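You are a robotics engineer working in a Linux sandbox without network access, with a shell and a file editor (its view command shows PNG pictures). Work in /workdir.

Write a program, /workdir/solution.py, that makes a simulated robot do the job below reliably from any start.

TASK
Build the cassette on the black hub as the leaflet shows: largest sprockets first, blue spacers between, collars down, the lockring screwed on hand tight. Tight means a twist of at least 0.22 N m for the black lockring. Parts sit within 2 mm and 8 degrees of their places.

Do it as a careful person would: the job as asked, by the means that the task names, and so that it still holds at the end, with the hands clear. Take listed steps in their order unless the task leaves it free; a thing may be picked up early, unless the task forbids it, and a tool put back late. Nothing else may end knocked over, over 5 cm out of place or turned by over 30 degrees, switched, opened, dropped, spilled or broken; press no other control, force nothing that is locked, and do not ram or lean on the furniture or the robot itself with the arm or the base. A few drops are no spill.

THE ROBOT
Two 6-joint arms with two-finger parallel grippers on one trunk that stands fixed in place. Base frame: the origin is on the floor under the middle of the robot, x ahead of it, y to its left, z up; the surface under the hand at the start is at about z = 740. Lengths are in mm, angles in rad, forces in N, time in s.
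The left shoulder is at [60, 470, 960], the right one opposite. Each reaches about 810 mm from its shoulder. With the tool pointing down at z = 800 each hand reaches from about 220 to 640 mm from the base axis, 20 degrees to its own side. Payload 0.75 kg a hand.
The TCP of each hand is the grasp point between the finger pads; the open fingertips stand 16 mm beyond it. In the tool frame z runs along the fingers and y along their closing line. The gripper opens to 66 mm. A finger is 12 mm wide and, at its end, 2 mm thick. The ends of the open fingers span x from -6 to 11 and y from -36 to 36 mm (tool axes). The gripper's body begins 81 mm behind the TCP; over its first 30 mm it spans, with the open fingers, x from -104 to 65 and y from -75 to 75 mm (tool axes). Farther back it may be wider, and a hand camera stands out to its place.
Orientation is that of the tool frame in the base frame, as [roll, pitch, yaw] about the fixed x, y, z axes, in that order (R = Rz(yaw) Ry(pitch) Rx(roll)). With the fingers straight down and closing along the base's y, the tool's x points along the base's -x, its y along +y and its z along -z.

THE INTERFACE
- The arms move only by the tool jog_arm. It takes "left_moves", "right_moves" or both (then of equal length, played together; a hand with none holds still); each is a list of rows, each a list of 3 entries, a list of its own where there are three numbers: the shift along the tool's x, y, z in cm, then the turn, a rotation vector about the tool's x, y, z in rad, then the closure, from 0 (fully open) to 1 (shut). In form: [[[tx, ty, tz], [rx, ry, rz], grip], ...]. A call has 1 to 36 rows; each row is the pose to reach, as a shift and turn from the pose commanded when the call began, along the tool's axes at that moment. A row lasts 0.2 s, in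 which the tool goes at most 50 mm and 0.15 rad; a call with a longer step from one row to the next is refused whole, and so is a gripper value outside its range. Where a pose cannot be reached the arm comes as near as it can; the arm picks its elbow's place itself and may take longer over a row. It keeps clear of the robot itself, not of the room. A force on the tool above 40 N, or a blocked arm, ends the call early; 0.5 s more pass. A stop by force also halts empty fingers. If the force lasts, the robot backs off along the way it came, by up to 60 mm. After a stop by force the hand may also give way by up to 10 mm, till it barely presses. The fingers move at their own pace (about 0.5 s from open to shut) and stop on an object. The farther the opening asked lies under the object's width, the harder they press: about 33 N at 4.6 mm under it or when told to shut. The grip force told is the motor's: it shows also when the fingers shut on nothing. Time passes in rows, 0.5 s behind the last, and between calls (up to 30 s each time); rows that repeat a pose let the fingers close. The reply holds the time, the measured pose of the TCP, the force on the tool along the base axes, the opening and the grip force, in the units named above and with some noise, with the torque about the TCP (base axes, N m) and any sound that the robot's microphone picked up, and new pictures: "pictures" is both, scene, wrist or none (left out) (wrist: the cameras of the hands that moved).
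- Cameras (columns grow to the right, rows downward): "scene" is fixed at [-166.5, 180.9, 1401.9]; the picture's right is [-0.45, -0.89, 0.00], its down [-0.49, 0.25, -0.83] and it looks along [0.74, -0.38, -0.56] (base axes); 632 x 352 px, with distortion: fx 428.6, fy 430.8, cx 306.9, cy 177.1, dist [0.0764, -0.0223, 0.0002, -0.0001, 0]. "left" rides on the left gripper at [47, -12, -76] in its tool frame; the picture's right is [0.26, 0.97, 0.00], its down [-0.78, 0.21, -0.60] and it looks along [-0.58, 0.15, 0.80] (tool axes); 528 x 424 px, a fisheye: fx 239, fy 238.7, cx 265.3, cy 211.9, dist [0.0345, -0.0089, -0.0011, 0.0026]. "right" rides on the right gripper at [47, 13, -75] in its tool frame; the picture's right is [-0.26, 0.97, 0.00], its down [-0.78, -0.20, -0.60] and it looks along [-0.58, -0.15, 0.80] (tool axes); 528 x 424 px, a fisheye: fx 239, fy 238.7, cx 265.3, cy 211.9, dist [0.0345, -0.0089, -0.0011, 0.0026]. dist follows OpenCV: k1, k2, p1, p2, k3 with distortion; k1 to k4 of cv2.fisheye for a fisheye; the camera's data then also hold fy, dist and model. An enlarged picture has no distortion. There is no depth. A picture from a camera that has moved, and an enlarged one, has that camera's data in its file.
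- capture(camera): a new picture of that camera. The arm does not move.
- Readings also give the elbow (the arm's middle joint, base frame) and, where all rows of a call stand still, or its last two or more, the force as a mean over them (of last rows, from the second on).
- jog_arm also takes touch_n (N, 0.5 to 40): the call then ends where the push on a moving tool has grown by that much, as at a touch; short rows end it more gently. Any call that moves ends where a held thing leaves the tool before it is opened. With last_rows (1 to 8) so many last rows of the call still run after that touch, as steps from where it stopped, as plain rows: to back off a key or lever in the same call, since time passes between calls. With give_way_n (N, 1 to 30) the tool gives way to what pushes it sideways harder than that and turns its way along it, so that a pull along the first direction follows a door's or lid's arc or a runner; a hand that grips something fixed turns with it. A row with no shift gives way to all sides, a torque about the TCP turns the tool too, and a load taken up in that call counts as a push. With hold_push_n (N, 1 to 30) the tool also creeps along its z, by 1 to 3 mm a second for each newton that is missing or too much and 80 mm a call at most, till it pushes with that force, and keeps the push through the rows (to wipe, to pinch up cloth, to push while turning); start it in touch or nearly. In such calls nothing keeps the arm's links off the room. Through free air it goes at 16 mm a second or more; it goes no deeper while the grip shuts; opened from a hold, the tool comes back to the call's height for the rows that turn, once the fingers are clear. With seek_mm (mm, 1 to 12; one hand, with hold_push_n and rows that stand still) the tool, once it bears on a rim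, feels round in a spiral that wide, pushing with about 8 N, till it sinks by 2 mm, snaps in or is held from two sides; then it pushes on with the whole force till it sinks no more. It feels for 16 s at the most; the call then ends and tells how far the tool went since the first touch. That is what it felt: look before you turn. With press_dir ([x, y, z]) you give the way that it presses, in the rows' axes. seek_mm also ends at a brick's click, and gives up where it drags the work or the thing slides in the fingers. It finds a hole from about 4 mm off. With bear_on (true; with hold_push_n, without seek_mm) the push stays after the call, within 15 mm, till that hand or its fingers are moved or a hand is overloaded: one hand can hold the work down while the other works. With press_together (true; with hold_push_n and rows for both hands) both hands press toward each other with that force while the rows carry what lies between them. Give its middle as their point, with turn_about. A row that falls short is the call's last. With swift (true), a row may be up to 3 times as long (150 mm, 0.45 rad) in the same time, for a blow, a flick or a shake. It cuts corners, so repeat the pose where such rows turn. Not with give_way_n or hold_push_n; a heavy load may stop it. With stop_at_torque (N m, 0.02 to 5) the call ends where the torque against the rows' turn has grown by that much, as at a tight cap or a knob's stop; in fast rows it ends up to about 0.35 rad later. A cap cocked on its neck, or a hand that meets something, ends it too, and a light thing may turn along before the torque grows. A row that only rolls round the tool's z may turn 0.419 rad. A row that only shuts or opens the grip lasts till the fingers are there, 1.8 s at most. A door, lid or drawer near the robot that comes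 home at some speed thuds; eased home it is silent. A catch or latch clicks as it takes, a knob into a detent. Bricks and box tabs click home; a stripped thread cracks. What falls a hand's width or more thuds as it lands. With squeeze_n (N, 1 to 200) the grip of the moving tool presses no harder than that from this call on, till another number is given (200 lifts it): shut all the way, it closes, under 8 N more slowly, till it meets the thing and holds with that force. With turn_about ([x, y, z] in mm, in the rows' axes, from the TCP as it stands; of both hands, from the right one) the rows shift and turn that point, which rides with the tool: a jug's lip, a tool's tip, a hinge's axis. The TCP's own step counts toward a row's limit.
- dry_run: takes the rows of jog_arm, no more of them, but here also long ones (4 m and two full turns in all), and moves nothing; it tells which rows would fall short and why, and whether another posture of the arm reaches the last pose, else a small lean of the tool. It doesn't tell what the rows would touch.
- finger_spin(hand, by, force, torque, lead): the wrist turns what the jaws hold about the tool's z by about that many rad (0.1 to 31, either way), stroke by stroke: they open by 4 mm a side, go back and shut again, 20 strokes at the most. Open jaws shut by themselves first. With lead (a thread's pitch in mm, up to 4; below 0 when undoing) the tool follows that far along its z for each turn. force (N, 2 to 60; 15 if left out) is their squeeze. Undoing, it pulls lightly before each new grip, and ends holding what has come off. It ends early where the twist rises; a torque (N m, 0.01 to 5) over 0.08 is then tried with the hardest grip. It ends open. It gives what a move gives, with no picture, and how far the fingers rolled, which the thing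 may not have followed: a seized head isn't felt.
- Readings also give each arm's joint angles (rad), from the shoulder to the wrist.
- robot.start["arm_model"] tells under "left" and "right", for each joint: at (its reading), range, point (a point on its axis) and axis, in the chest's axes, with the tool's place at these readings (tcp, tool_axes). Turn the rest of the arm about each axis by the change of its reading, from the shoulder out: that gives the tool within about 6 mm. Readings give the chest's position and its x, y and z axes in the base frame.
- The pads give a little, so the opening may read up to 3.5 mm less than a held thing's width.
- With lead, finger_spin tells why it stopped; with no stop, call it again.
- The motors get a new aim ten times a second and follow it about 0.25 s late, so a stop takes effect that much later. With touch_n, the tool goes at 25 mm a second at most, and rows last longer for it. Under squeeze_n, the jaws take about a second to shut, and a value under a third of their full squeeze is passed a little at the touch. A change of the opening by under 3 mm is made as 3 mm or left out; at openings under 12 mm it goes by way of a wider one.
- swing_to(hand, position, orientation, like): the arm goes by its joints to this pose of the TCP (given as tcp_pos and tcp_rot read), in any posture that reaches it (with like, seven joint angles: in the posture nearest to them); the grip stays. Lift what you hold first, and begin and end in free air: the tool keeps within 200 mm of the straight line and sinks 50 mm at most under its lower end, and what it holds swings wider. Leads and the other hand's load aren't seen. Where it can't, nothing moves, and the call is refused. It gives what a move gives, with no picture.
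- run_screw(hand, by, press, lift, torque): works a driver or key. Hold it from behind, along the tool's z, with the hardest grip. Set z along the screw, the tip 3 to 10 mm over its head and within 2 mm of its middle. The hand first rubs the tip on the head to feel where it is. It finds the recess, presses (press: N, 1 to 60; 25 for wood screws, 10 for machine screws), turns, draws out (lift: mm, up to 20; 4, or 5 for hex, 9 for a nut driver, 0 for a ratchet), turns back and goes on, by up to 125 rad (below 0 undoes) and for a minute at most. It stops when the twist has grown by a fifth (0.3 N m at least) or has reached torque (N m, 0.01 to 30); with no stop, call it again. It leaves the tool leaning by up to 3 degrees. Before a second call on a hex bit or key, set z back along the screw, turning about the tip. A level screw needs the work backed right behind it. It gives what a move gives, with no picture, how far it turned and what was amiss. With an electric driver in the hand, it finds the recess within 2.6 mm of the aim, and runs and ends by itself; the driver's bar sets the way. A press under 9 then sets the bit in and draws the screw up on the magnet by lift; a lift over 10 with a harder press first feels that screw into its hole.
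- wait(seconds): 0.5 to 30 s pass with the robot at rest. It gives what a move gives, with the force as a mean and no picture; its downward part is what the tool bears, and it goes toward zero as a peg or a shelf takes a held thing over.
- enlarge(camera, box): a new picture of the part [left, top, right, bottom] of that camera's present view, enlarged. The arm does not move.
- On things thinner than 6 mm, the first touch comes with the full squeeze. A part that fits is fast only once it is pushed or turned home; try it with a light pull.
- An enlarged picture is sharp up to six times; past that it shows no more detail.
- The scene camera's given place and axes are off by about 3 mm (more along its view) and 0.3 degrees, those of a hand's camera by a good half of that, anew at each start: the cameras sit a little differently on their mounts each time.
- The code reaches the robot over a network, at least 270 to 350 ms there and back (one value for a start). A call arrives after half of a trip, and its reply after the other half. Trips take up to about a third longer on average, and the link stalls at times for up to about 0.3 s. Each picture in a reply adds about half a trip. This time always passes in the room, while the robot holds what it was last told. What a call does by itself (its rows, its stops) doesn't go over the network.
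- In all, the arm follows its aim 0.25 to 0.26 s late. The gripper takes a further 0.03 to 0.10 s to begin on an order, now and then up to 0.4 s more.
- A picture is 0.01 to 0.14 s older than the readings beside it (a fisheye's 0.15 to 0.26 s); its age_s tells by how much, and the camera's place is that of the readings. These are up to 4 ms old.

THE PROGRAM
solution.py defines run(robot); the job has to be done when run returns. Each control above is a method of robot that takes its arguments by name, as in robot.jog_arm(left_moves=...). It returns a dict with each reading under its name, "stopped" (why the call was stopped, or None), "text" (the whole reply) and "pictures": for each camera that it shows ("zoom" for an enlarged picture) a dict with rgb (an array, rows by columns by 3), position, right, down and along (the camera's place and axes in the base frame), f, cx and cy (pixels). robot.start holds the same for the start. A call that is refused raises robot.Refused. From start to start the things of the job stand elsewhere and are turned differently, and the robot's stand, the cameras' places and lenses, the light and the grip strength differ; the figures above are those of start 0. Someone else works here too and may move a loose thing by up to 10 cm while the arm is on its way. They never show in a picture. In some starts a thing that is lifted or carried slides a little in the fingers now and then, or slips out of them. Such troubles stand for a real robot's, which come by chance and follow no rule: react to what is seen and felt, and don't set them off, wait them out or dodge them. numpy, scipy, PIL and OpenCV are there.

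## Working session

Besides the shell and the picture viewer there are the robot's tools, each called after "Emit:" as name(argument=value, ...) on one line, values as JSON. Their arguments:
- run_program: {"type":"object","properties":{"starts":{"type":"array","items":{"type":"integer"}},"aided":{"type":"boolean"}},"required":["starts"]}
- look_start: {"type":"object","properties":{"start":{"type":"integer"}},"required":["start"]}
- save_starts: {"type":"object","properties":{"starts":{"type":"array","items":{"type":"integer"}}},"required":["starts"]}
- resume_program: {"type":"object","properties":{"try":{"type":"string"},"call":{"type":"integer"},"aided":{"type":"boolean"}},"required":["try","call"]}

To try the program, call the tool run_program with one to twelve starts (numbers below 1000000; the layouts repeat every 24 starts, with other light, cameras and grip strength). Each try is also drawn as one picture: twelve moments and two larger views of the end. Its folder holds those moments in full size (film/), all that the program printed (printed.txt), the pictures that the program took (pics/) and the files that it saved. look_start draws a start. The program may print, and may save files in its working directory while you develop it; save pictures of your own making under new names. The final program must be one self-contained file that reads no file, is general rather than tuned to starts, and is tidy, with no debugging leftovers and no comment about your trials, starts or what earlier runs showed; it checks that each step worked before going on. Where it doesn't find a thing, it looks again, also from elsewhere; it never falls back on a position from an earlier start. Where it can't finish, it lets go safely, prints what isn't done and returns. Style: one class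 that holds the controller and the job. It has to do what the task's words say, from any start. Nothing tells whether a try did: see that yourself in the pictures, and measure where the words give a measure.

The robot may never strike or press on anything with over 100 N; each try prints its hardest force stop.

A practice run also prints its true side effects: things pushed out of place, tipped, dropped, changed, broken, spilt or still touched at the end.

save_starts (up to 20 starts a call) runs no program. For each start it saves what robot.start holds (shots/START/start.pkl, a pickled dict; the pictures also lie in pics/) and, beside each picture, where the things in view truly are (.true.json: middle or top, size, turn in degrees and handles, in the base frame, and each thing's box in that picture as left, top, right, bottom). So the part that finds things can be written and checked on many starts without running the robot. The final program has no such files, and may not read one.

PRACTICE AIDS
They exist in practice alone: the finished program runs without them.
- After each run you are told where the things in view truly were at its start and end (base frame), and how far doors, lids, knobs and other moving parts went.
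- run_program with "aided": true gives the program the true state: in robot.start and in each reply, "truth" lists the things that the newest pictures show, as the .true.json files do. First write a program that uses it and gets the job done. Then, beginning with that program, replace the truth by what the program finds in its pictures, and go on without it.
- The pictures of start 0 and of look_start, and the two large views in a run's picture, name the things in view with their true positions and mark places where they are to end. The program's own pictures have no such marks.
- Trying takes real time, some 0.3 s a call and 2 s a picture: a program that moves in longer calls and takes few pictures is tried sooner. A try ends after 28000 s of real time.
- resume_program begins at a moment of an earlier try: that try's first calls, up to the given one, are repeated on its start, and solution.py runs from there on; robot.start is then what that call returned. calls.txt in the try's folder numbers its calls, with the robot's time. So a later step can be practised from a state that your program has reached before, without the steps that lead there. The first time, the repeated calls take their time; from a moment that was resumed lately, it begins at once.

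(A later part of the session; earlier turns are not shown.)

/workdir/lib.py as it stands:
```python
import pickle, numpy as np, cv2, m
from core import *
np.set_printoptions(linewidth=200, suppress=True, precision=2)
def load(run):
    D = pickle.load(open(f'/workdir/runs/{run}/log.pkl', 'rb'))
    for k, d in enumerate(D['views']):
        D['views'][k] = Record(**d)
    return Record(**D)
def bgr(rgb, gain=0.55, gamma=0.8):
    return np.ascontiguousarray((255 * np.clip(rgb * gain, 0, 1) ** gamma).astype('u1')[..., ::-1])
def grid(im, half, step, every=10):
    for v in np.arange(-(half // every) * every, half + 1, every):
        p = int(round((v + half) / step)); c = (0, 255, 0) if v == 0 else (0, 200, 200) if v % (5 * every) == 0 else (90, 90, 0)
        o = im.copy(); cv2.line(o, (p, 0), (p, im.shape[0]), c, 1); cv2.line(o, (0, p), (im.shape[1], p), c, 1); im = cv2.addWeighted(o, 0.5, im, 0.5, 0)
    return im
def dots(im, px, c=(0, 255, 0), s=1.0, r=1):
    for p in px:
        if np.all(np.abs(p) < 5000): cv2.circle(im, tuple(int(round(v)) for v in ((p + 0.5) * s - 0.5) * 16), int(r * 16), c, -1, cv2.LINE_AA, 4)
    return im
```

```bash
cd /workdir && sed -n 330,660p src/n_job.py
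```

```text
        self.let_go(hand, part.grasp.spread, part.grasp.back)

    # ------------------------------------------------------------ sliding a part on

    @staticmethod
    def hover_gap(part):
        """How far over the hub's top the held part leaves the camera a view of it."""
        return 30 if part.kind == "lockring" else 14

    def over_hub(self, part, gap):
        """The tool's pose that holds the part in line with the splines, its underside gap mm over the hub's top."""
        return part.target @ shift(0, 0, gap + part.height / 2) @ inverse(self.arms[part.hand].held)

    def offset(self, part):
        """Where the middle of the held part's underside is, from the hub's top."""
        return carry(inverse(part.target) @ self.tool(part.hand) @ self.arms[part.hand].held, (0, 0, -part.height / 2))

    def measure_held(self, part, reach):
        """Finds the held part and the hub in one picture of the right camera."""
        arm, tool = self.arms[part.hand], self.tool(part.hand)
        guess = tool @ arm.held
        centre = guess[:3, 3] - (14 if part.kind == "lockring" else 4) * UP
        view = self.zoom("right", centre, max(part.radius + 5 + reach / 2, 34))
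        view.covers = [hub_cover(self.hub)]
        T, share = find_part(view, part, deeper(view, guess, (-2, 0, 2)), reach, 4, [2, 2, 2, 0.01, 0.01])
        if share < 0.4 or part.teeth and reach > 5:
            say('    wide', share)  # dev
            pivots = [0] if part.hand == "left" else range(-20, 21, 10)
            guesses = [U for a in pivots for U in deeper(view, tool @ pivoted(arm.held, a * DEG), (-5, 0, 5))]
            T, share = max((T, share), find_part(view, part, guesses, 15, 20, [3, 3, 3, 0.05, 0.05]), key=second)
        hub, hub_share = self.see_hub(view, [part_cover(part, T)])
        keep(view, 'held', part, T, hub)  # dev
        say('  held', (inverse(guess) @ T)[:3, 3], rotvec(inverse(guess) @ T) / DEG, share, 'hub', hub[:3, 3] - self.hub[:3, 3], hub_share)  # dev
        if share < GOOD_FIT:
            raise InterruptedError(f"the {part.name} is not to be seen in the fingers")
        arm.held = inverse(tool) @ T
        before = part.target @ turn_z(-part.heading)
        seen = hub_share > (0.3 if np.linalg.norm((hub - before)[:3, 3]) < 1.5 else 0.5)
        hub = hub if seen else before
        part.heading += 40 * DEG * round(rotvec(inverse(part.target) @ T)[2] / (40 * DEG))
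        part.target = hub @ turn_z(part.heading)
        say('       off', self.offset(part), rotvec(inverse(part.target) @ T) / DEG)  # dev
        return seen

    def bring(self, part):
        """Carries the part over the hub and measures both."""
        hand, gap = part.hand, self.hover_gap(part)
        self.park(OTHER[hand])
        for first in (0, 90):
            part.heading = self.best_heading(part, inverse(self.arms[hand].held))[0]
            part.target = self.hub @ turn_z(part.heading)
            self.travel(hand, self.joints(hand, self.over_hub(part, gap + 12)))
            self.glide(hand, self.over_hub(part, gap), 3)
            if hand == "left":
                top = self.hub[:3, 3]
                self.aim_camera("right", top + 5 * UP, [-UP] + self.slant_sights("right", top, 0.15, first), 150)
            if self.measure_held(part, 10):
                return
        raise InterruptedError("the freehub is not to be seen")

    def line_up(self, part):
        hand, middle = part.hand, self.arms[part.hand].held[:3, 3]
        self.glide(hand, self.over_hub(part, 8), 2)
        self.settle(hand, self.over_hub(part, 0), middle, 0.8, (2, 9), 5, 6)
        self.rest(hand)
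        self.measure_held(part, 3)
        self.settle(hand, self.over_hub(part, -0.5), middle, 0.3, (0.5, 6), 3, 18)

    def press(self, part, depth, shifts):
        """Lowers the part by the shoulder alone till it would be depth mm deep, through these (x, y, twist) shifts."""
        hand, held = part.hand, self.arms[part.hand].held
        touch = self.over_hub(part, -0.5)
        higher = true_tool(hand, self.joints(hand, touch) - SHOULDER, self.errors[hand])
        sink = SHOULDER / (higher @ held - touch @ held)[2, 3]
        start, aims = -self.offset(part)[2], []
        for k, (x, y, twist) in enumerate(shifts):
            T = part.target @ shift(x, y, part.height / 2 - 0.5) @ turn_z(twist) @ inverse(held)
            q = self.joints(hand, T) + sink * (min(start + k + 1, depth) - 0.5)
            aims.append(self.leading_aim(hand, q, SHOULDER * 10))
        self.play(hand, aims)
        say('  pressed', self.offset(part), self.reply[hand + '_ft_force'], self.opening(hand))  # dev

    def release_level(self, part):
        """How deep the held part's underside can go before the fingers meet the parts below."""
        if part.hand == "left":
            return part.release
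        tips = carry(inverse(self.arms["right"].held), [(x, 0, FINGER_END) for x in FINGER_EDGES])
        return part.bottom + max(0.0, -part.height / 2 - tips[:, 2].min())

    def entered(self, part):
        """Whether the held part is past the chamfers at the top of the hub."""
        return self.offset(part)[2] < max(-3.0, self.release_level(part) + 1.0)

    def enter(self, part):
        """Presses the part onto the splines, with small circles if it does not go by itself."""
        self.press(part, 8, [(0, 0, 0)] * 12)
        centre, angles = np.zeros(2), np.arange(1, 13) * np.pi / 5
        fade = np.minimum(1, np.arange(11, -1, -1) / 2)
        for radius in (1.0, 1.5, 2.0):
            if self.entered(part):
                break
            centre = 0.7 * centre - 2 * self.offset(part)[:2]
            circle_shifts = centre + radius * fade[:, None] * level(angles)[:, :2]
            self.press(part, 8, np.c_[circle_shifts, fade * radius * DEG * np.sin(2 * angles)])
        self.measure_held(part, 3)
        upright = part.target[:3, 2] @ (self.tool(part.hand) @ self.arms[part.hand].held)[:3, 2] > np.cos(6 * DEG)
        return self.entered(part) and upright and np.linalg.norm(self.offset(part)[:2]) < 1.5

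    def lower(self, part):
        """Takes the part down the splines as far as the fingers can go, or till it binds."""
        floor = self.release_level(part) + 0.5
        while self.offset(part)[2] > floor + 1:
            goal = max(floor, self.offset(part)[2] - 9)
            self.glide(part.hand, self.over_hub(part, goal), 1.5, rest=False)
            say('  lowered', goal, self.offset(part), self.reply[part.hand + '_ft_force'])  # dev
            if goal == floor or self.offset(part)[2] > goal + 4:
                break

    def slide_on(self, part):
        hand = part.hand
        self.bring(part)
        mark(self, 'brought ' + part.name)  # dev
        if not self.can_slide(part):
            raise InterruptedError(f"the {part.name} has slid in the fingers")
        for _ in range(3):
            self.line_up(part)
            if self.enter(part):
                break
        else:
            raise InterruptedError(f"the {part.name} does not go onto the hub")
        self.lower(part)
        depth, width = self.offset(part)[2], self.opening(hand)
        self.count_as_fitted(part, part.heading)
        if hand == "left":
            self.let_go(hand, width + 8, (72 - part.grip) * BACKWARD)
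        else:
            self.arms[hand].load = None
            self.grip(hand, width + 12)
            self.glide(hand, shift(0, 0, 14 - depth) @ self.tool(hand), 4)

    def count_as_fitted(self, part, heading):
        part.state, part.pose = "fitted", self.hub @ turn_z(heading) @ shift(0, 0, part.bottom + part.height / 2)

    def height_over_seat(self, part):
        """How far the highest side of the part on the hub is above its seat; None if the part cannot be made out."""
        top = self.hub[:3, 3]
        view = self.zoom("right", top + part.bottom * UP / 2, max(part.radius + 8, 38))
        hub, hub_share = self.see_hub(view, [])
        hub = hub if hub_share > 0.45 else self.hub
        view.covers = [hub_cover(hub)]
        seat = hub @ inverse(self.hub) @ part.pose
        guesses = [shift(0, 0, z) @ seat for z in np.arange(-1, 2 - part.bottom)]
        T, share = find_part(view, part, guesses, 0.3, 1, [0.4, 0.4, 2, 0.05, 0.05])
        keep(view, 'seat', part, T, hub)  # dev
        off = inverse(seat) @ T
        say('  seat', off[:3, 3], rotvec(off) / DEG, share, 'hub', hub[:3, 3] - self.hub[:3, 3], hub_share)  # dev
        return off[2, 3] + 17 * np.linalg.norm(rotvec(off)[:2]) if share > 0.2 else None

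    def push_down(self, part):
        """Pushes the part to its seat with the fingertips astride the hub."""
        top = self.hub[:3, 3]
        astride = pose(p=top) @ turn_z(outward("right", top)) @ pinch(14, 0, 0)
        self.park("left")
        self.grip("right", 39)
        self.travel("right", self.joints("right", shift(0, 0, 25) @ astride))
        self.glide("right", shift(0, 0, 8) @ astride, 3)
        self.settle("right", shift(0, 0, 6) @ astride, (0, 0, FINGER_END), 0.5, (-1, 3))
        self.glide("right", shift(0, 0, part.bottom + part.height - 4) @ astride, 1)
        self.glide("right", shift(0, 0, 4) @ self.tool("right"), 2)
        self.grip("right", 52)
        self.glide("right", shift(0, 0, 14) @ astride, 4)

    def check_seat(self, part):
        """Makes sure that the part is on the hub and all the way down."""
        top = self.hub[:3, 3]
        for attempt, first in enumerate((0, 50, -50, 0)):
            if attempt or part.hand == "left":
                self.park("left")
                self.aim_camera("right", top - 10 * UP, self.slant_sights("right", top, 0.6, first), 150)
            height = self.height_over_seat(part)
            if height is not None and -2 < height < (4.5 if part.kind == "spacer" else 1.5):
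                return
            if height is not None and height > 0 and attempt in (1, 2):
                self.push_down(part)
        part.state = "lost"
        raise InterruptedError(f"the {part.name} is not on its seat")

    # ------------------------------------------------------------ screwing the lockring on

    def see_lockring(self, ring):
        """Measures the lockring on the hub; returns the height of its middle over the top of the freehub."""
        view = self.zoom("right", ring.pose[:3, 3], 30)
        T, share = find_part(view, ring, deeper(view, ring.pose, (-2, 0, 2)), 5, 0, [2, 2, 2, 0.01, 0.01])
        keep(view, 'ring', ring, T)  # dev
        say('  ring', (inverse(self.hub) @ T)[:3, 3], T[:3, 2], share)  # dev
        if share < GOOD_FIT:
            ring.state = "lost"
            raise InterruptedError("the lockring is not to be seen on the hub")
        ring.pose = T
        return T[2, 3] - self.hub[2, 3]

    @staticmethod
    def round_lockring(ring, angle, lift=0.0):
        """The tool across the lockring's head, turned by angle degrees from the way that the arm points."""
        middle = ring.pose[:3, 3]
        return pose(p=middle + lift * UP) @ turn_z(outward("right", middle) + angle * DEG) @ pinch(14, 6.0, 2.1)

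    def sweep(self, ring, start, end, lift, rest=True):
        """Turns the tool about the hub's axis; returns the twist that the wrist then feels (N m)."""
        angles = np.linspace(start, end, int(abs(end - start) / 7) + 2)[1:]
        self.follow("right", [self.joints("right", self.round_lockring(ring, a, lift)) for a in angles], rest)
        return -np.dot(self.reply["right_moment"], self.tool("right")[:3, 2])

    def tighten(self, ring):
        """Runs the lockring down with a light grip, which slips at the end, then twists it home with a firm one."""
        if np.linalg.norm(self.tool("right")[:2, 3] - ring.pose[:2, 3]) > 15 or self.opening("right") < 45:
            self.park("left")
            self.grip("right", 52)
            self.travel("right", self.joints("right", self.round_lockring(ring, 0, 25)))
        self.glide("right", self.round_lockring(ring, 0), 3)
        self.sweep(ring, 0, STROKE, 0)
        heights, lift, firm = [], 0.0, False
        for stroke in range(24):
            if stroke % 3 == 0 or firm:
                heights.append(self.see_lockring(ring))
            if stroke > 8 and heights[-1] > max(heights[0] - 0.7, 3.2):
                ring.state = "found"
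                raise InterruptedError("the lockring's thread has not taken")
            lift += 0.6 * (self.round_lockring(ring, STROKE) - self.tool("right"))[2, 3]
            self.settle("right", self.round_lockring(ring, STROKE), (0, 0, FINGER_END), 1.5, (-1.2, 1.5))
            if abs(self.grip("right", 0, 200 if firm else 20) - 2 * ring.radius + 1) > 2.5:
                raise InterruptedError("the fingers missed the lockring")
            angle, twists = STROKE, [0.0]
            while angle > -STROKE and twists[-1] < TIGHT:
                step = 4 if firm else 2 * STROKE
                twists.append(self.sweep(ring, angle, angle - step, lift - 1.5, rest=False))
                angle -= step
            say('  stroke', stroke, firm, np.array(twists), self.reply['right_ft_force'][2], self.reply['right_gripper_force'])  # dev
            self.grip("right", 52)
            if firm and (twists[-1] >= TIGHT or np.sort(twists)[-3] >= TIGHT_ENOUGH):
                self.glide("right", self.round_lockring(ring, angle, 20), 4)
                if self.see_lockring(ring) > 3.2:
                    raise RuntimeError("the lockring is tight before it is down")
                return
            self.sweep(ring, angle, STROKE, lift)
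            firm = twists[-1] > 0.17 or heights[-1] < 1.6
        raise InterruptedError("the lockring does not get tight")

    # ------------------------------------------------------------ the job

    def mount(self, part):
        """Takes one part from whatever state it is in to its place."""
        if part.state == "held":
            part.tries += 1
            if part.tries > 2:
                self.put_down(part)
        if part.state == "lost":
            self.search(part)
        if part.state in ("home", "found"):
            self.fetch(part)
        for _ in range(3):
            if part.state == "held" and not self.can_slide(part):
                self.hand_over(part)
        if part.state == "held":
            self.slide_on(part)
        if part.kind == "lockring":
            self.tighten(part)
        else:
            self.check_seat(part)
        mark(self, 'done ' + part.name)  # dev

    def back_off(self):
        """Frees the hands after a trouble: an empty one opens and draws back, one that holds a part lifts it."""
        for hand, arm in sorted(self.arms.items(), key=lambda item: item[1].load is not None):
            if arm.load:
                self.lift(hand, 15 + max(0.0, 10 - carry(inverse(self.hub), arm.load.pose[:3, 3])[2])
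                          * (np.linalg.norm((arm.load.pose - self.hub)[:2, 3]) < 20))
            elif self.tool(hand)[2, 3] < 1000:
                self.let_go(hand, max(self.opening(hand) + 12 * (arm.closure == 1), 12), 30 * BACKWARD)

    def insist(self, attempts, step, *arguments):
        for attempt in range(attempts):
            try:
                if attempt:
                    with suppress(InterruptedError):
                        self.back_off()
                return step(*arguments)
            except (InterruptedError, self.robot.Refused) as trouble:
                print("Trouble:", trouble)
                say("TROUBLE", trouble)  # dev
                reason = trouble
        raise RuntimeError(reason)

    def clear_hands(self):
        for hand, arm in self.arms.items():
            if arm.load:
                self.put_down(arm.load)
            self.park(hand)

    def build(self):
        done = 0
        try:
            for hand in SIDE:
                self.fix_aim(hand, self.arms[hand].q)
            self.insist(4, self.survey)
            self.insist(4, self.find_hub)
            mark(self, 'surveyed')  # dev
            for part in self.parts:
                self.insist(20, self.mount, part)
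                done += 1
            print("The cassette is built and its lockring is tight.")
        except RuntimeError as reason:
            print(f"Not done, because {reason}. Still to fit:", ", ".join(part.name for part in self.parts[done:]))
        if self.hub is not None:
            with suppress(RuntimeError):
                self.insist(3, self.clear_hands)


def run(robot):
    CassetteJob(robot).build()
```

```bash
cd /workdir && cat t_head.py && cat ed.py && cat fake.py && cat t_scan.py
```

```text
from fake import *
for k in range(24):
    j=Fake(k); line=[]
    for i in (0,2,4,6):
        part=j.parts[i]
        others=j.things(part,hub=False)
        res=[]
        for level_ in ([-8,-20,-33.5] if i==0 else [part.release]):
            best=[]
            for g in part.grasps:
                if g.kind!='face' or g.worth<1: continue
                low=j.hub@shift(0,0,level_+part.height/2)@g.T
                qs=[true_joints('left',low@shift(0,0,-b),j.errors['left']) for b in (0,15,30,72-part.grip)]
                mg=min(joint_margin(q) for q in qs)
                if mg<0.15: continue
                mg=min(mg,JOINT_RANGE[1,1]-qs[0][1])
                room=min(clearance(np.delete(arm_balls('left',q,j.errors['left'],15),FINGER_TIPS,0),others) for q in qs)
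                best.append((room,mg,np.arctan2(-low[1,2],-low[0,2])/DEG))
            b=max(best); res.append(f'{b[0]:4.0f}@{b[2]:.0f}/{b[1]:.2f}')
            if k==0 and i==0 and level_==-8: print([(round(a),round(m,2),round(r)) for r,m,a in best])
        line.append(' '.join(res)); part.state='fitted'; part.pose=j.hub
    print(k,' | '.join(line))
def sub(path, old, new, count=1):
    path='/workdir/src/'+path; s=open(path).read(); assert old in s,(path,old); open(path,'w').write(s.replace(old,new,count))
"""Kinematic stand-in robot for planning checks."""
import core, sys, time, numpy as np, pickle
from core import *
from lay import layout, places
np.set_printoptions(linewidth=200, suppress=True, precision=2)
LOGS=[]
def say(*a): LOGS.append(' '.join(str(round(float(x),2)) if isinstance(x,(float,np.floating)) else str(x) for x in a))
core.say=say; core.deeper=lambda view,T,steps:[T]
class Fake(CassetteJob):
    def __init__(s,k):
        st=pickle.load(open(f'/workdir/shots/{k}/start.pkl','rb'))
        CassetteJob.__init__(s,Record(start=st)); L=layout(k); s.reply=dict(st); s.rows=0; s.worst=[]; s.carry=0
        for n,t in (('board','peg board'),('holder','sprocket holder')):
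            s.put_slab(n,places(k)[n])
        s.places['foot']=np.array([510,-105,-np.pi/2]); s.hub=slab_pose(s.places['foot'])@shift(0,0,HUB_HEIGHT)
        for h in SIDE: s.arms[h].q=s.arms[h].aim=s.park_joints(h)
    def follow(s,hand,path,rest=True):
        for q in path: assert joint_margin(q)>0.02,(hand,q/DEG)
        a=s.arms[hand]
        if a.load: s.carry+=np.linalg.norm(np.diff([forward(hand,q)[:3,3] for q in [a.q]+path],axis=0),axis=1).sum()
        a.q=path[-1]; s.rows+=len(path)+6; s.check_loads()
    def settle(s,hand,goal,point,sideways,heights,lift=0,tries=12): s.arms[hand].q=s.joints(hand,shift(0,0,lift)@goal)
    def rest(s,hand): pass
    def best_grasp(s,*a):
        g,sc=CassetteJob.best_grasp(s,*a)
        if g: s.w=g.width-0.3
        return g,sc
    def grip(s,hand,width,squeeze=200,down_to=None):
        s.reply[hand+'_opening']=width if width else s.w; return s.opening(hand)
    def zoom(s,hand,point,radius):
        a=s.arms[hand]; return Record(T=s.tool(hand)@a.mount)
    def see_hub(s,view,covers): return s.hub,0.7
    def press(s,part,depth,shifts): s.arms[part.hand].q=s.joints(part.hand,s.over_hub(part,max(-4,part.bottom)))
    def height_over_seat(s,part): return 0
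    def tighten(s,ring):
        for a in (-STROKE,0,STROKE): say('  ring margin',joint_margin(s.joints('right',s.round_lockring(ring,a))))
core.find_part=lambda view,part,guesses,*a:(guesses[0],0.6)
if __name__=='__main__':
  for k in map(int,sys.argv[1:]):
    j=Fake(k); t0=time.time(); print('== layout',k,j.places['holder'],j.places['board'])
    for p in j.parts:
        LOGS.clear(); c=j.carry
        try: j.mount(p)
        except Exception as e: print('   FAIL',repr(e)); p.state='fitted'; j.arms[p.hand].load=None
        print('  ',p.name.ljust(18),'carry',int(j.carry-c),'|'.join(l.strip() for l in LOGS if any(w in l for w in('grasp','lacks','meeting','margin'))))
    print('   rows',j.rows,'cpu',round(time.time()-t0))
from lib import *
import pickle,glob,sys,re
for d in sorted(glob.glob('runs/'+sys.argv[1]+'*')):
    run=d[5:]; D=load(run)
    states=sorted(int(re.findall(r'state_(\d+)',f)[0]) for f in glob.glob(d+'/state_*.pkl'))
    out=[]; cur=None
    for n,(name,k,r) in enumerate(D.log,1):
        if n<=states[0] or 'left_tcp_pos' not in r: continue
        nxt=next((s for s in states if s>=n),states[-1])
        if cur!=nxt:
            cur=nxt; j=CassetteJob.__new__(CassetteJob); vars(j).update(pickle.load(open(f'{d}/state_{cur}.pkl','rb')))
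        for h in SIDE:
            if h+'_moves' not in k: continue
            q=read_joints(h,r); B=arm_balls(h,q,j.errors[h],r[h+'_opening'])
            for p in j.parts:
                if p.state=='home':
                    pb=part_balls(p,p.pose); dd=cdist(B[:,:3],pb[:,:3])-pb[:,3]-B[:,3:]
                    if dd.min()<3: out.append(f'{n}{h[0]}:{p.name[:5]}:{dd.min():.0f}(b{dd.min(1).argmin()})')
    print(run,' '.join(out)[:400])
```

```bash
cd /workdir && cat src/e_parts.py src/e_shape.py
```

```text
# ---------------------------------------------------------------- the parts, in the leaflet's order

HUB_HEIGHT = 157.0
SPLINE_LENGTH = 35.0
PLATE = 1.8
COLLAR = 20.4
FINGER_END = 16.0
FINGER_EDGES = (-3.5, 8.5)
OPEN_WIDTH = 66.0
BACKWARD = np.array([0.0, 0.0, -1.0])  # in the tool's axes
TOUCH_DOWN = 2.5  # how far the fingertips aim under a surface that they are to rest on
# The leans of a grasp from above, in degrees, and their worth.
LEANS = {14: 1.0, 0: 0.6, 22: 0.5, -14: 0.4, 30: 0.3, 38: 0.2, -28: 0.15, 46: 0.12, 54: 0.06}


def pitch_radius(teeth):
    return 6.35 / np.sin(np.pi / teeth)


def standing(name, teeth, height, slot, grip, release):
    """A sprocket in the holder, which the left hand slides on by its faces."""
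    radius = pitch_radius(teeth) + 1.4
    return Record(name=name, kind="sprocket", teeth=teeth, radius=radius, height=height, bore=16.2, grip=grip,
                  release=release, hand="left", slab="holder", home=shift(slot, 0, 9.5 + radius) @ turn_y(np.pi / 2))


def lying(name, kind, teeth, peg):
    """A part on the peg board, which the right hand slides on by its rim."""
    radius, height, bore, rest = {"spacer": (20.75, 2.52, 18.0, 23.3), "lockring": (19.5, 14.0, 11.0, 17.0),
                                  "sprocket": (pitch_radius(max(teeth, 11)) + 1.4, 4.3, 16.2, 24.1)}[kind]
    return Record(name=name, kind=kind, teeth=teeth, radius=radius, height=height, bore=bore, grip=bore - 4,
                  release=None, hand="right", slab="board", home=shift(*peg, rest))


def cassette_parts():
    """A part's frame lies in its middle, with z toward the lockring; rim is the z of its widest plate, and grip the
    fingertips' distance from its axis when they pinch its faces.  The other levels are those of its underside, from
    the top of the freehub: bottom when it is seated, release when the fingers can go no deeper."""
    parts = [standing("sprocket cluster", 30, 10.44, 41, 28, -33.5),
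             lying("first spacer", "spacer", 0, (-85, -42)),
             standing("21-tooth sprocket", 21, PLATE, -40, 27, -9.5),
             lying("second spacer", "spacer", 0, (0, 42)),
             standing("19-tooth sprocket", 19, PLATE, 80, 26, -8.0),
             lying("third spacer", "spacer", 0, (85, -42)),
             standing("17-tooth sprocket", 17, PLATE, -80, 25, -6.0),
             standing("15-tooth sprocket", 15, 4.3, 0, 23.5, -6.0),
             lying("13-tooth sprocket", "sprocket", 13, (-85, 42)),
             lying("11-tooth sprocket", "sprocket", 11, (0, -42)),
             lying("lockring", "lockring", 0, (85, 42))]
    stack = -SPLINE_LENGTH
    for part in parts:
        part.bottom, stack = (-2.6 if part.kind == "lockring" else stack), stack + part.height
        part.rim = {"spacer": 0.0, "lockring": 3.3, "sprocket": (part.height - PLATE) / 2}[part.kind]
        part.mass, part.rim = (0.3, -part.rim) if part.teeth == 30 else (0.002 * part.teeth, part.rim)
        part.state, part.pose, part.tried, part.tries, part.slack = "home", None, [], 0, 0
        part.grasps = sorted(face_grasps(part) + edge_grasps(part) + bore_grasps(part), key=lambda grasp: -grasp.worth)
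    return parts


# A grasp has the tool's pose T in the part's frame, the width between the shut and between the open fingers, and
# the shift back, in the tool's axes, that frees them.  With one marked own, the part's hand can slide it on the hub.

def face_grasps(part):
    """Grasps across the part's thickness."""
    middle, width = (part.rim, PLATE) if part.teeth == 15 else (0.0, part.height)
    tool = shift(-part.grip - FINGER_END, 0, middle) @ turn_y(np.pi / 2)
    back = (part.radius - part.grip + 15) * BACKWARD
    return [Record(T=turn_z(a * DEG) @ tool @ turn_z(roll * DEG), kind="face", own=part.hand == "left", worth=worth,
                   width=width, spread=part.height + gap, back=back, press=0.0, at_hub=None)
            for a in range(0, 360, 5) for roll in (-90, 90) for gap, worth in ((18, 1.0), (9, 0.5))]


def pinch(lean, height, floor):
    """The tool from above, closing along y and leaning by so many degrees toward x, with its pads centred on
    the point (0, 0, height) and their lowest corners at floor."""
    lean, depth = lean * DEG, height - floor
    inward = min(depth / np.tan(2 * abs(lean) + 1e-3), np.ptp(FINGER_EDGES) / 2 - depth * np.tan(abs(lean)))
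    side, corner = (1, FINGER_EDGES[1]) if lean >= 0 else (-1, FINGER_EDGES[0])
    return shift(-side * inward, 0, floor) @ POINT_DOWN @ turn_y(-lean) @ shift(-corner, 0, -FINGER_END)


def edge_spans(part, side):
    """Where fingers from this side can close on the part: across it ("rim") or from its bore to its rim ("wall").
    Each has the outer radius, the number of places around, the levels of the grip and of the fingers' ends, how far
    these are pressed down, the play of the open fingers and the worth.  The fingers reach past the widest plate or
    down to what it lies on; where that plate is the lowest, they rest on it and take what stands out of it."""
    height, under, spans = side * part.rim, -part.height / 2, []
    if part.teeth == 30 and side > 0:
        return spans
    if 2 * part.radius < OPEN_WIDTH - 8:
        spans += [("rim", part.radius, 36, height, height - (3.1 if part.teeth else 4.0), 0.0, 16, 1.0),
                  ("rim", part.radius, 36, height, under, TOUCH_DOWN, 16, 0.5)]
    if part.kind != "lockring":
        spans += [("wall", part.radius, part.teeth or 18, height, height - depth, 0.0, 16, worth)
                  for depth, worth in ((7.0, 0.5), (3.5, 0.25))]
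    if part.teeth and height < 0:
        spans += [("rim", COLLAR, 36, PLATE / 2, under + PLATE, TOUCH_DOWN, 7, 0.3)]
    elif part.kind != "lockring":
        spans += [("wall", part.radius, part.teeth or 18, height, under, TOUCH_DOWN, 16, 0.25)]
    return spans


def edge_grasps(part):
    """Grasps from above or below.  Only upright fingers get a hold on a thin plate that lies on a surface."""
    grasps = []
    for side, lean in product((1, -1), LEANS):
        for kind, outer, count, height, floor, press, play, worth in edge_spans(part, side):
            inner = part.bore - 2 if kind == "wall" else -outer
            slant = np.tan(abs(lean) * DEG) * (kind == "wall")
            if floor < height - 10 or (part.height / 2 - floor) * slant > 8 or lean and height - floor < 1:
                continue
            tool = shift(0, (outer + inner) / 2, -press) @ pinch(lean, height, floor)
            back = 30 * (BACKWARD if lean < 30 else UP @ tool[:3, :3])
            grasps += [Record(T=turn_z(a) @ (tool if side > 0 else POINT_DOWN @ tool), kind=kind, press=press,
                              own=kind == "rim" and side > 0, worth=worth * LEANS[lean], width=outer - inner,
                              spread=min(outer - inner + play, OPEN_WIDTH), back=back, at_hub=None)
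                       for a in np.arange(count) * 2 * np.pi / count - np.pi / 2]
    return grasps


def bore_grasps(part):
    """Grasps with the fingers spread in the bore: the one way to lift the cluster when it lies on its wide side."""
    grasps = []
    for flip, lean in product((np.eye(4), POINT_DOWN), [lean for lean in LEANS if lean < 50 and part.teeth == 30]):
        tool = shift(0, 0, part.height / 2) @ pinch(lean, 0, -8.0 if lean <= 30 else -7.0)
        back = 30 * (BACKWARD if lean < 30 else UP @ tool[:3, :3])
        grasps += [Record(T=turn_z(a * DEG) @ flip @ tool, kind="bore", own=False, worth=0.4 * LEANS[lean],
                          width=2 * part.bore - 6, spread=0, back=back, press=0.0, at_hub=None)
                   for a in range(0, 360, 10)]
    return grasps


def hooks(part, hand):
    """Poses of the shut fingers, in the form of grasps: in the bore of a resting part, the deeper the better, or
    pressed on the upper face of a light one.  Their play is how far the fingers go before the part follows."""
    centre, upper = part.pose[:3, 3], np.sign(part.pose[2, 2]) * part.height / 2 * UP
    spots = [(centre - (part.height / 2 + depth) * UP, part.bore - 4, worth)
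             for depth, worth in ((8, 1.0), (4, 0.8), (0, 0.6), (-6, 0.5)) if depth > 1 - part.height]
    ring = max(part.radius - 7, part.bore + 1.5) * level(np.arange(20, 360, 40) * DEG) + upper
    spots += [(point, 3.0, 0.15) for point in carry(part.pose, ring) if part.mass < 0.1]
    tip = np.array([(x, y, FINGER_END) for x in FINGER_EDGES for y in (-2, 2)])
    found = []
    for heading, lean, roll in product(range(-80, 81, 20), (0, 20, 38, 50), range(0, 360, 45)):
        R = turn_z(outward(hand, centre) + heading * DEG) @ POINT_DOWN @ turn_y(-lean * DEG) @ turn_z(roll * DEG)
        corners = carry(R, tip)
        lowest = corners[corners[:, 2].argmin()]
        point = np.r_[(lowest + corners.mean(0))[:2] / 2, lowest[2] + TOUCH_DOWN]
        found += [Record(T=inverse(part.pose) @ pose(p=spot - point) @ R, kind="hook", own=False, play=play, width=0,
                         worth=worth * (1 - lean / 100), spread=0, back=30 * UP @ R[:3, :3], press=TOUCH_DOWN)
                  for spot, play, worth in spots if lean or not heading]
    return found


def pivoted(held, angle):
    """A held part's pose after it has turned about the fingers' closing line."""
    return pose(turn_y(angle)[:3, :3] @ held[:3, :3], held[:3, 3])


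def alike(A, B, degrees):
    return np.trace(A[:3, :3].T @ B[:3, :3]) > 1 + 2 * np.cos(degrees * DEG) and np.linalg.norm((A - B)[:3, 3]) < 30


# ---------------------------------------------------------------- room to move

HAND_BALLS = np.array([[0, y, -85, 22] for y in (-58, -29, 0, 29, 58)]
                      + [[54, 0, -80, 25], [-60, 0, -122, 24], [-95, 0, -117, 30]]
                      + [[-3, 0, z, 38] for z in (-120, -160, -200)], float)
FINGER_TIPS = [len(HAND_BALLS) + k for k in (0, 1, 3, 4)]
FINGER_SKIN = np.array([(x, y, FINGER_END - back) for back in (0, 5, 10, 17, 25) for y in (0, 2.5 + 0.4 * back)
                        for x in np.linspace(FINGER_EDGES[0] - 0.4 * back, FINGER_EDGES[1] + 0.35 * back, 3)])
KEEP_OUT = [[0, 0, 0, 175, 600, 0, 835],  # the robot's stand and the feet of its arms
            [60, 470, 0, 0, 0, 65, 1000],
            [60, -470, 0, 0, 0, 65, 1000],
            [400, -760, 0, 600, 100, 0, 2000],  # the wall on the right
            [625, 300, 0, 55, 75, 0, 775],  # the next workplace: its tray, its hub and its parts
            [500, 435, 0, 0, 0, 50, 900],
            [570, 650, 0, 170, 130, 0, 800]]


def arm_balls(hand, q, errors, opening):
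    """Balls (x, y, z, radius) that cover the forearm, the gripper and the fingers."""
    T = true_tool(hand, q, errors)
    elbow, wrist = links(hand, q)[0][:3, 3], carry(T, (0, 0, -HAND))
    fingers = [[x, side * (opening / 2 + y), z, r] for side in (-1, 1)
               for x, y, z, r in ((2, 1, 11, 6), (0, 6, -8, 13), (0, 14, -40, 26))]
    balls = np.vstack([HAND_BALLS, fingers])
    forearm = [[*(elbow + share * (wrist - elbow)), 38] for share in np.linspace(0, 0.85, 6)]
    return np.vstack([np.c_[carry(T, balls[:, :3]), balls[:, 3]], forearm])


def finger_points(T, openings):
    """Points on the ends of both fingers at these openings, as balls of no size."""
    points = np.vstack([(FINGER_SKIN + (0, opening / 2, 0)) * (1, side, 1) for opening in openings for side in (-1, 1)])
    return np.c_[carry(T, points), np.zeros(len(points))]


def part_balls(part, T):
    rim = carry(T, (part.radius - 6) * level(np.linspace(0, 2 * np.pi, 20, endpoint=False)))
    return np.c_[rim, np.full(len(rim), max(6, part.height / 2 + 2))]


def bench_boxes(places, parts):
    """Boxes (x, y, heading, half length, half width, rounding, top) for the room, the slabs, pegs and slots."""
    boxes = KEEP_OUT + [[*places[name], slab.length / 2, slab.width / 2, 0, TABLE_Z + 10]
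                        for name, slab in SLABS.items()]
    for part in parts[:-1]:
        x, y = (slab_pose(places[part.slab]) @ part.home)[:2, 3]
        sizes = ([(0, 0, 15.5, 24), (20, 7, 0, 22)] if part.slab == "board" else
                 [(12, 36, 0, 38)] if part.teeth == 30 else [(8, 30, 0, 26)])
        boxes += [[x, y, places[part.slab][2], *size[:3], TABLE_Z + size[3]] for size in sizes]
    return np.array(boxes)


def leaflet_front(places, parts):
    """The leaflet stands at the back of the bench, behind all that lies there."""
    corners = [carry(slab_pose(places[name]), np.array([(1, 1, 0), (1, -1, 0), (-1, 1, 0), (-1, -1, 0)])
                     * (slab.length / 2, slab.width / 2, 0))[:, 0].max() for name, slab in SLABS.items()]
    return max([578] + corners + [part.pose[0, 3] + part.radius for part in parts if part.state == "found"]) + 12


def beside(others, balls):
    return Record(balls=np.vstack([others.balls, balls]), boxes=others.boxes, front=others.front)


def gaps(balls, others):
    """Each ball's gap to the others' balls and boxes, the bench and the leaflet behind."""
    x, y, z, r = balls.T
    rounds = cdist(balls[:, :3], others.balls[:, :3]) - others.balls[:, 3]
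    bx, by, heading, length, width, rounding, top = others.boxes.T[:, :, None]
    u, v = (np.abs((x - bx) * np.cos(a) + (y - by) * np.sin(a)) for a in (heading, heading + np.pi / 2))
    boxes = outside(outside(u - length, v - width) - rounding, z - top)
    leaflet = np.maximum.reduce([0.9 * (others.front - x) + 0.42 * (z - TABLE_Z), z - 1010, -420 - y])
    return np.minimum.reduce([rounds.min(1), boxes.min(0), z - TABLE_Z, leaflet]) - r


def clearance(balls, others):
    return gaps(balls, others).min()


def overlap(part, T, others):
    """How deep, summed over its rim, the part at T lies in other things."""
    rim = carry(T, part.radius * level(np.arange(72) * 5 * DEG))
    return np.maximum(2 - gaps(np.c_[rim, np.zeros(len(rim))], others), 0).sum()


def outside(a, b):
    """The distance from a corner's solid, given those from its two faces."""
    return np.hypot(np.maximum(a, 0), np.maximum(b, 0)) + np.minimum(np.maximum(a, b), 0)


# ---------------------------------------------------------------- outlines of the hub and the parts
# An outline is an array of edge points, each with its place, its tangent and the normals of its two faces.

def edge_points(a, b, face, other, spacing):
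    """Outline points spread along the straight edges from a to b."""
    rows = []
    for a, b, face, other in zip(*np.broadcast_arrays(a, b, face, other)):
        count = max(1, int(np.linalg.norm(b - a) / spacing))
        rows += [[a + (b - a) * (k + 0.5) / count, unit(b - a), face, other] for k in range(count)]
    return np.array(rows)


def loop(corners, levels, spacing, hollow):
    """The edges of a wall on a closed polygon; levels lists (z, +1 or -1) for its top and bottom edges."""
    ends = np.roll(corners, -1, 0)
    out = np.cross(unit(ends - corners), -UP if hollow else UP)
    return np.vstack([edge_points(corners + z * UP, ends + z * UP, out, side * UP, spacing) for z, side in levels])


def wall(radii, angles, levels, spacing, hollow=False):
    return loop(np.asarray(radii, float)[..., None] * level(np.asarray(angles, float)), levels, spacing, hollow)


def circle(radius, levels, hollow=False, count=60):
    return wall(radius / np.cos(np.pi / count), np.arange(count) * 2 * np.pi / count, levels, 99, hollow)


def ninefold(outline):
    return np.vstack([outline @ turn_z(k * 40 * DEG)[:3, :3].T for k in range(9)])


def teeth_outline(teeth, levels):
    shares = np.array([0.0, 0.07, 0.14, 0.23, 0.32, 0.41, 0.5])
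    heights = np.array([2.0, 2.0, 0.06, -1.37, -2.97, -3.65, -3.78])
    shares, heights = np.r_[-shares[:0:-1], shares[1:-1]], np.r_[heights[:0:-1], heights[1:-1]]
    angles = (np.arange(teeth)[:, None] + 0.5 + shares).ravel() * 2 * np.pi / teeth
    return wall(np.tile(heights, teeth) + pitch_radius(teeth), angles, levels, 9)


def bore_outline(levels):
    angles = np.arange(9)[:, None] * 40 + np.array([-10.32, 0, 10.32, 10.32, 20, 29.68])
    return wall(np.tile([17.38] * 3 + [16.2] * 3, 9), angles.ravel() * DEG, levels, 1.3, True)


def window_outline(outer, levels):
    angles = np.linspace(7.11, 32.89, 5) * DEG
    return ninefold(wall([outer] * 5 + [24.08] * 5, np.r_[angles, angles[::-1]], levels, 3.5, True))


def hole_outline(centre, radius, levels):
    return ninefold(loop(radius * level(np.arange(12) * np.pi / 6) + (centre, 0, 0), levels, 9, True))


@lru_cache(None)
def part_outlines(kind, teeth, side):
    """The round or nine-fold features of a part, and its teeth, as they show from above (side 1) or below (-1)."""
    def faces(height):
        return [(height / 2, 1), (-height / 2, -1)]

    if kind == "spacer":
        return [np.vstack([circle(18.03, faces(2.7), True), circle(20.4, faces(2.7))])]
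    if kind == "lockring":
        end = [circle(10.98, [(7, 1)], True)] if side > 0 else [circle(10.45, [(-7.5, -1)], True),
                                                                circle(12.95, [(-7.5, -1)])]
        return [np.vstack(end + [circle(19.05, [(7, 1), (-0.36, -1)])])]
    if teeth == 30:
        windows = window_outline(39.62 if side > 0 else 51.73, [(5.22 * side, side), ((5.22 - PLATE) * side, -side)])
        rims = [teeth_outline(30, [(PLATE - 5.22, 1), (-5.22, -1)])]
        if side > 0:
            rims += [teeth_outline(27, [(PLATE / 2, 1)]), teeth_outline(24, [(5.22, 1)])]
        return [np.vstack([bore_outline(faces(10.44)), windows]), np.vstack(rims)]
    if teeth <= 15:
        inner = [bore_outline(faces(4.21))] + ([circle(COLLAR, [(-2.1, -1)])] if side < 0 else [])
        return [np.vstack(inner), teeth_outline(teeth, [(2.1, 1), (2.1 - PLATE, -1)])]
    both = faces(PLATE)
    holes = {21: window_outline(33.54, both), 19: hole_outline(27.26, 5.68, both), 17: hole_outline(25.25, 3.64, both)}
    return [np.vstack([bore_outline(both), holes[teeth]]), teeth_outline(teeth, both)]


@lru_cache(None)
def hub_outlines():
    """The round features of the freehub and its ribs; the origin is the middle of its top, a rib lies on x."""
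    rounds = [circle(13.85, [(0, 1)], True), circle(15.3, [(0, 1)]),
              circle(6.99, [(3.02, 1)], count=36), circle(8.47, [(1.44, 1)], count=36)]
    out, side = np.eye(3)[:2]
    ribs = [edge_points([[17.25, -2.64, -1.25]], [[17.25, 2.64, -1.25]], out, UP, 1.3)]
    for s in (-1, 1):
        corner = [[17.25, s * 2.64, -1.25]]
        ribs += [edge_points([[15.97, s * 1.48, 0]], corner, UP, s * side, 1.0),
                 edge_points(corner, [[17.25, s * 2.64, -12]], out, s * side, 2.5)]
    return np.vstack(rounds), ninefold(np.vstack(ribs))


def finger_corners(T, opening):
    """The corners of each finger; the first four are those of its tip."""
    return [carry(T, [[x, side * (opening / 2 + y), z] for x, y, z in (
        (-3, 0, 16), (7, 0, 16), (-3, 2, 16), (7, 2, 16), (-28, 4, -45), (28, 4, -45), (-28, 28, -42), (28, 28, -42))])
        for side in (-1, 1)]


def mask_fingers(view, fingers):
    free = np.ones(view.rgb.shape[:2], np.float32)
    for corners in fingers:
        if carry(inverse(view.T), corners)[:, 2].min() > 5:
            cv2.fillConvexPoly(free, cv2.convexHull(np.round(project(view, corners)).astype(np.int32)), 0)
    view.free = cv2.erode(free, np.ones((11, 11)), borderValue=0)
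    view.covers, view.maps = [], {}


def mask_part(view, part):
    rim = carry(part.pose, (part.radius + 3) * level(np.arange(24) * 15 * DEG))
    if carry(inverse(view.T), rim)[:, 2].min() > 5:
        cv2.fillConvexPoly(view.free, cv2.convexHull(np.round(project(view, rim)).astype(np.int32)), 0)


def part_cover(part, T):
    """A cover is a pile of flat rings that hides what lies behind it."""
    levels = (0, 7) if part.kind == "lockring" else (-part.height / 2, part.height / 2)
    return Record(T=T, levels=levels, inner=part.bore - 0.5, outer=part.radius)


def hub_cover(T):
    return Record(T=T, levels=np.arange(0, -SPLINE_LENGTH, -3), inner=0, outer=16.0)
```

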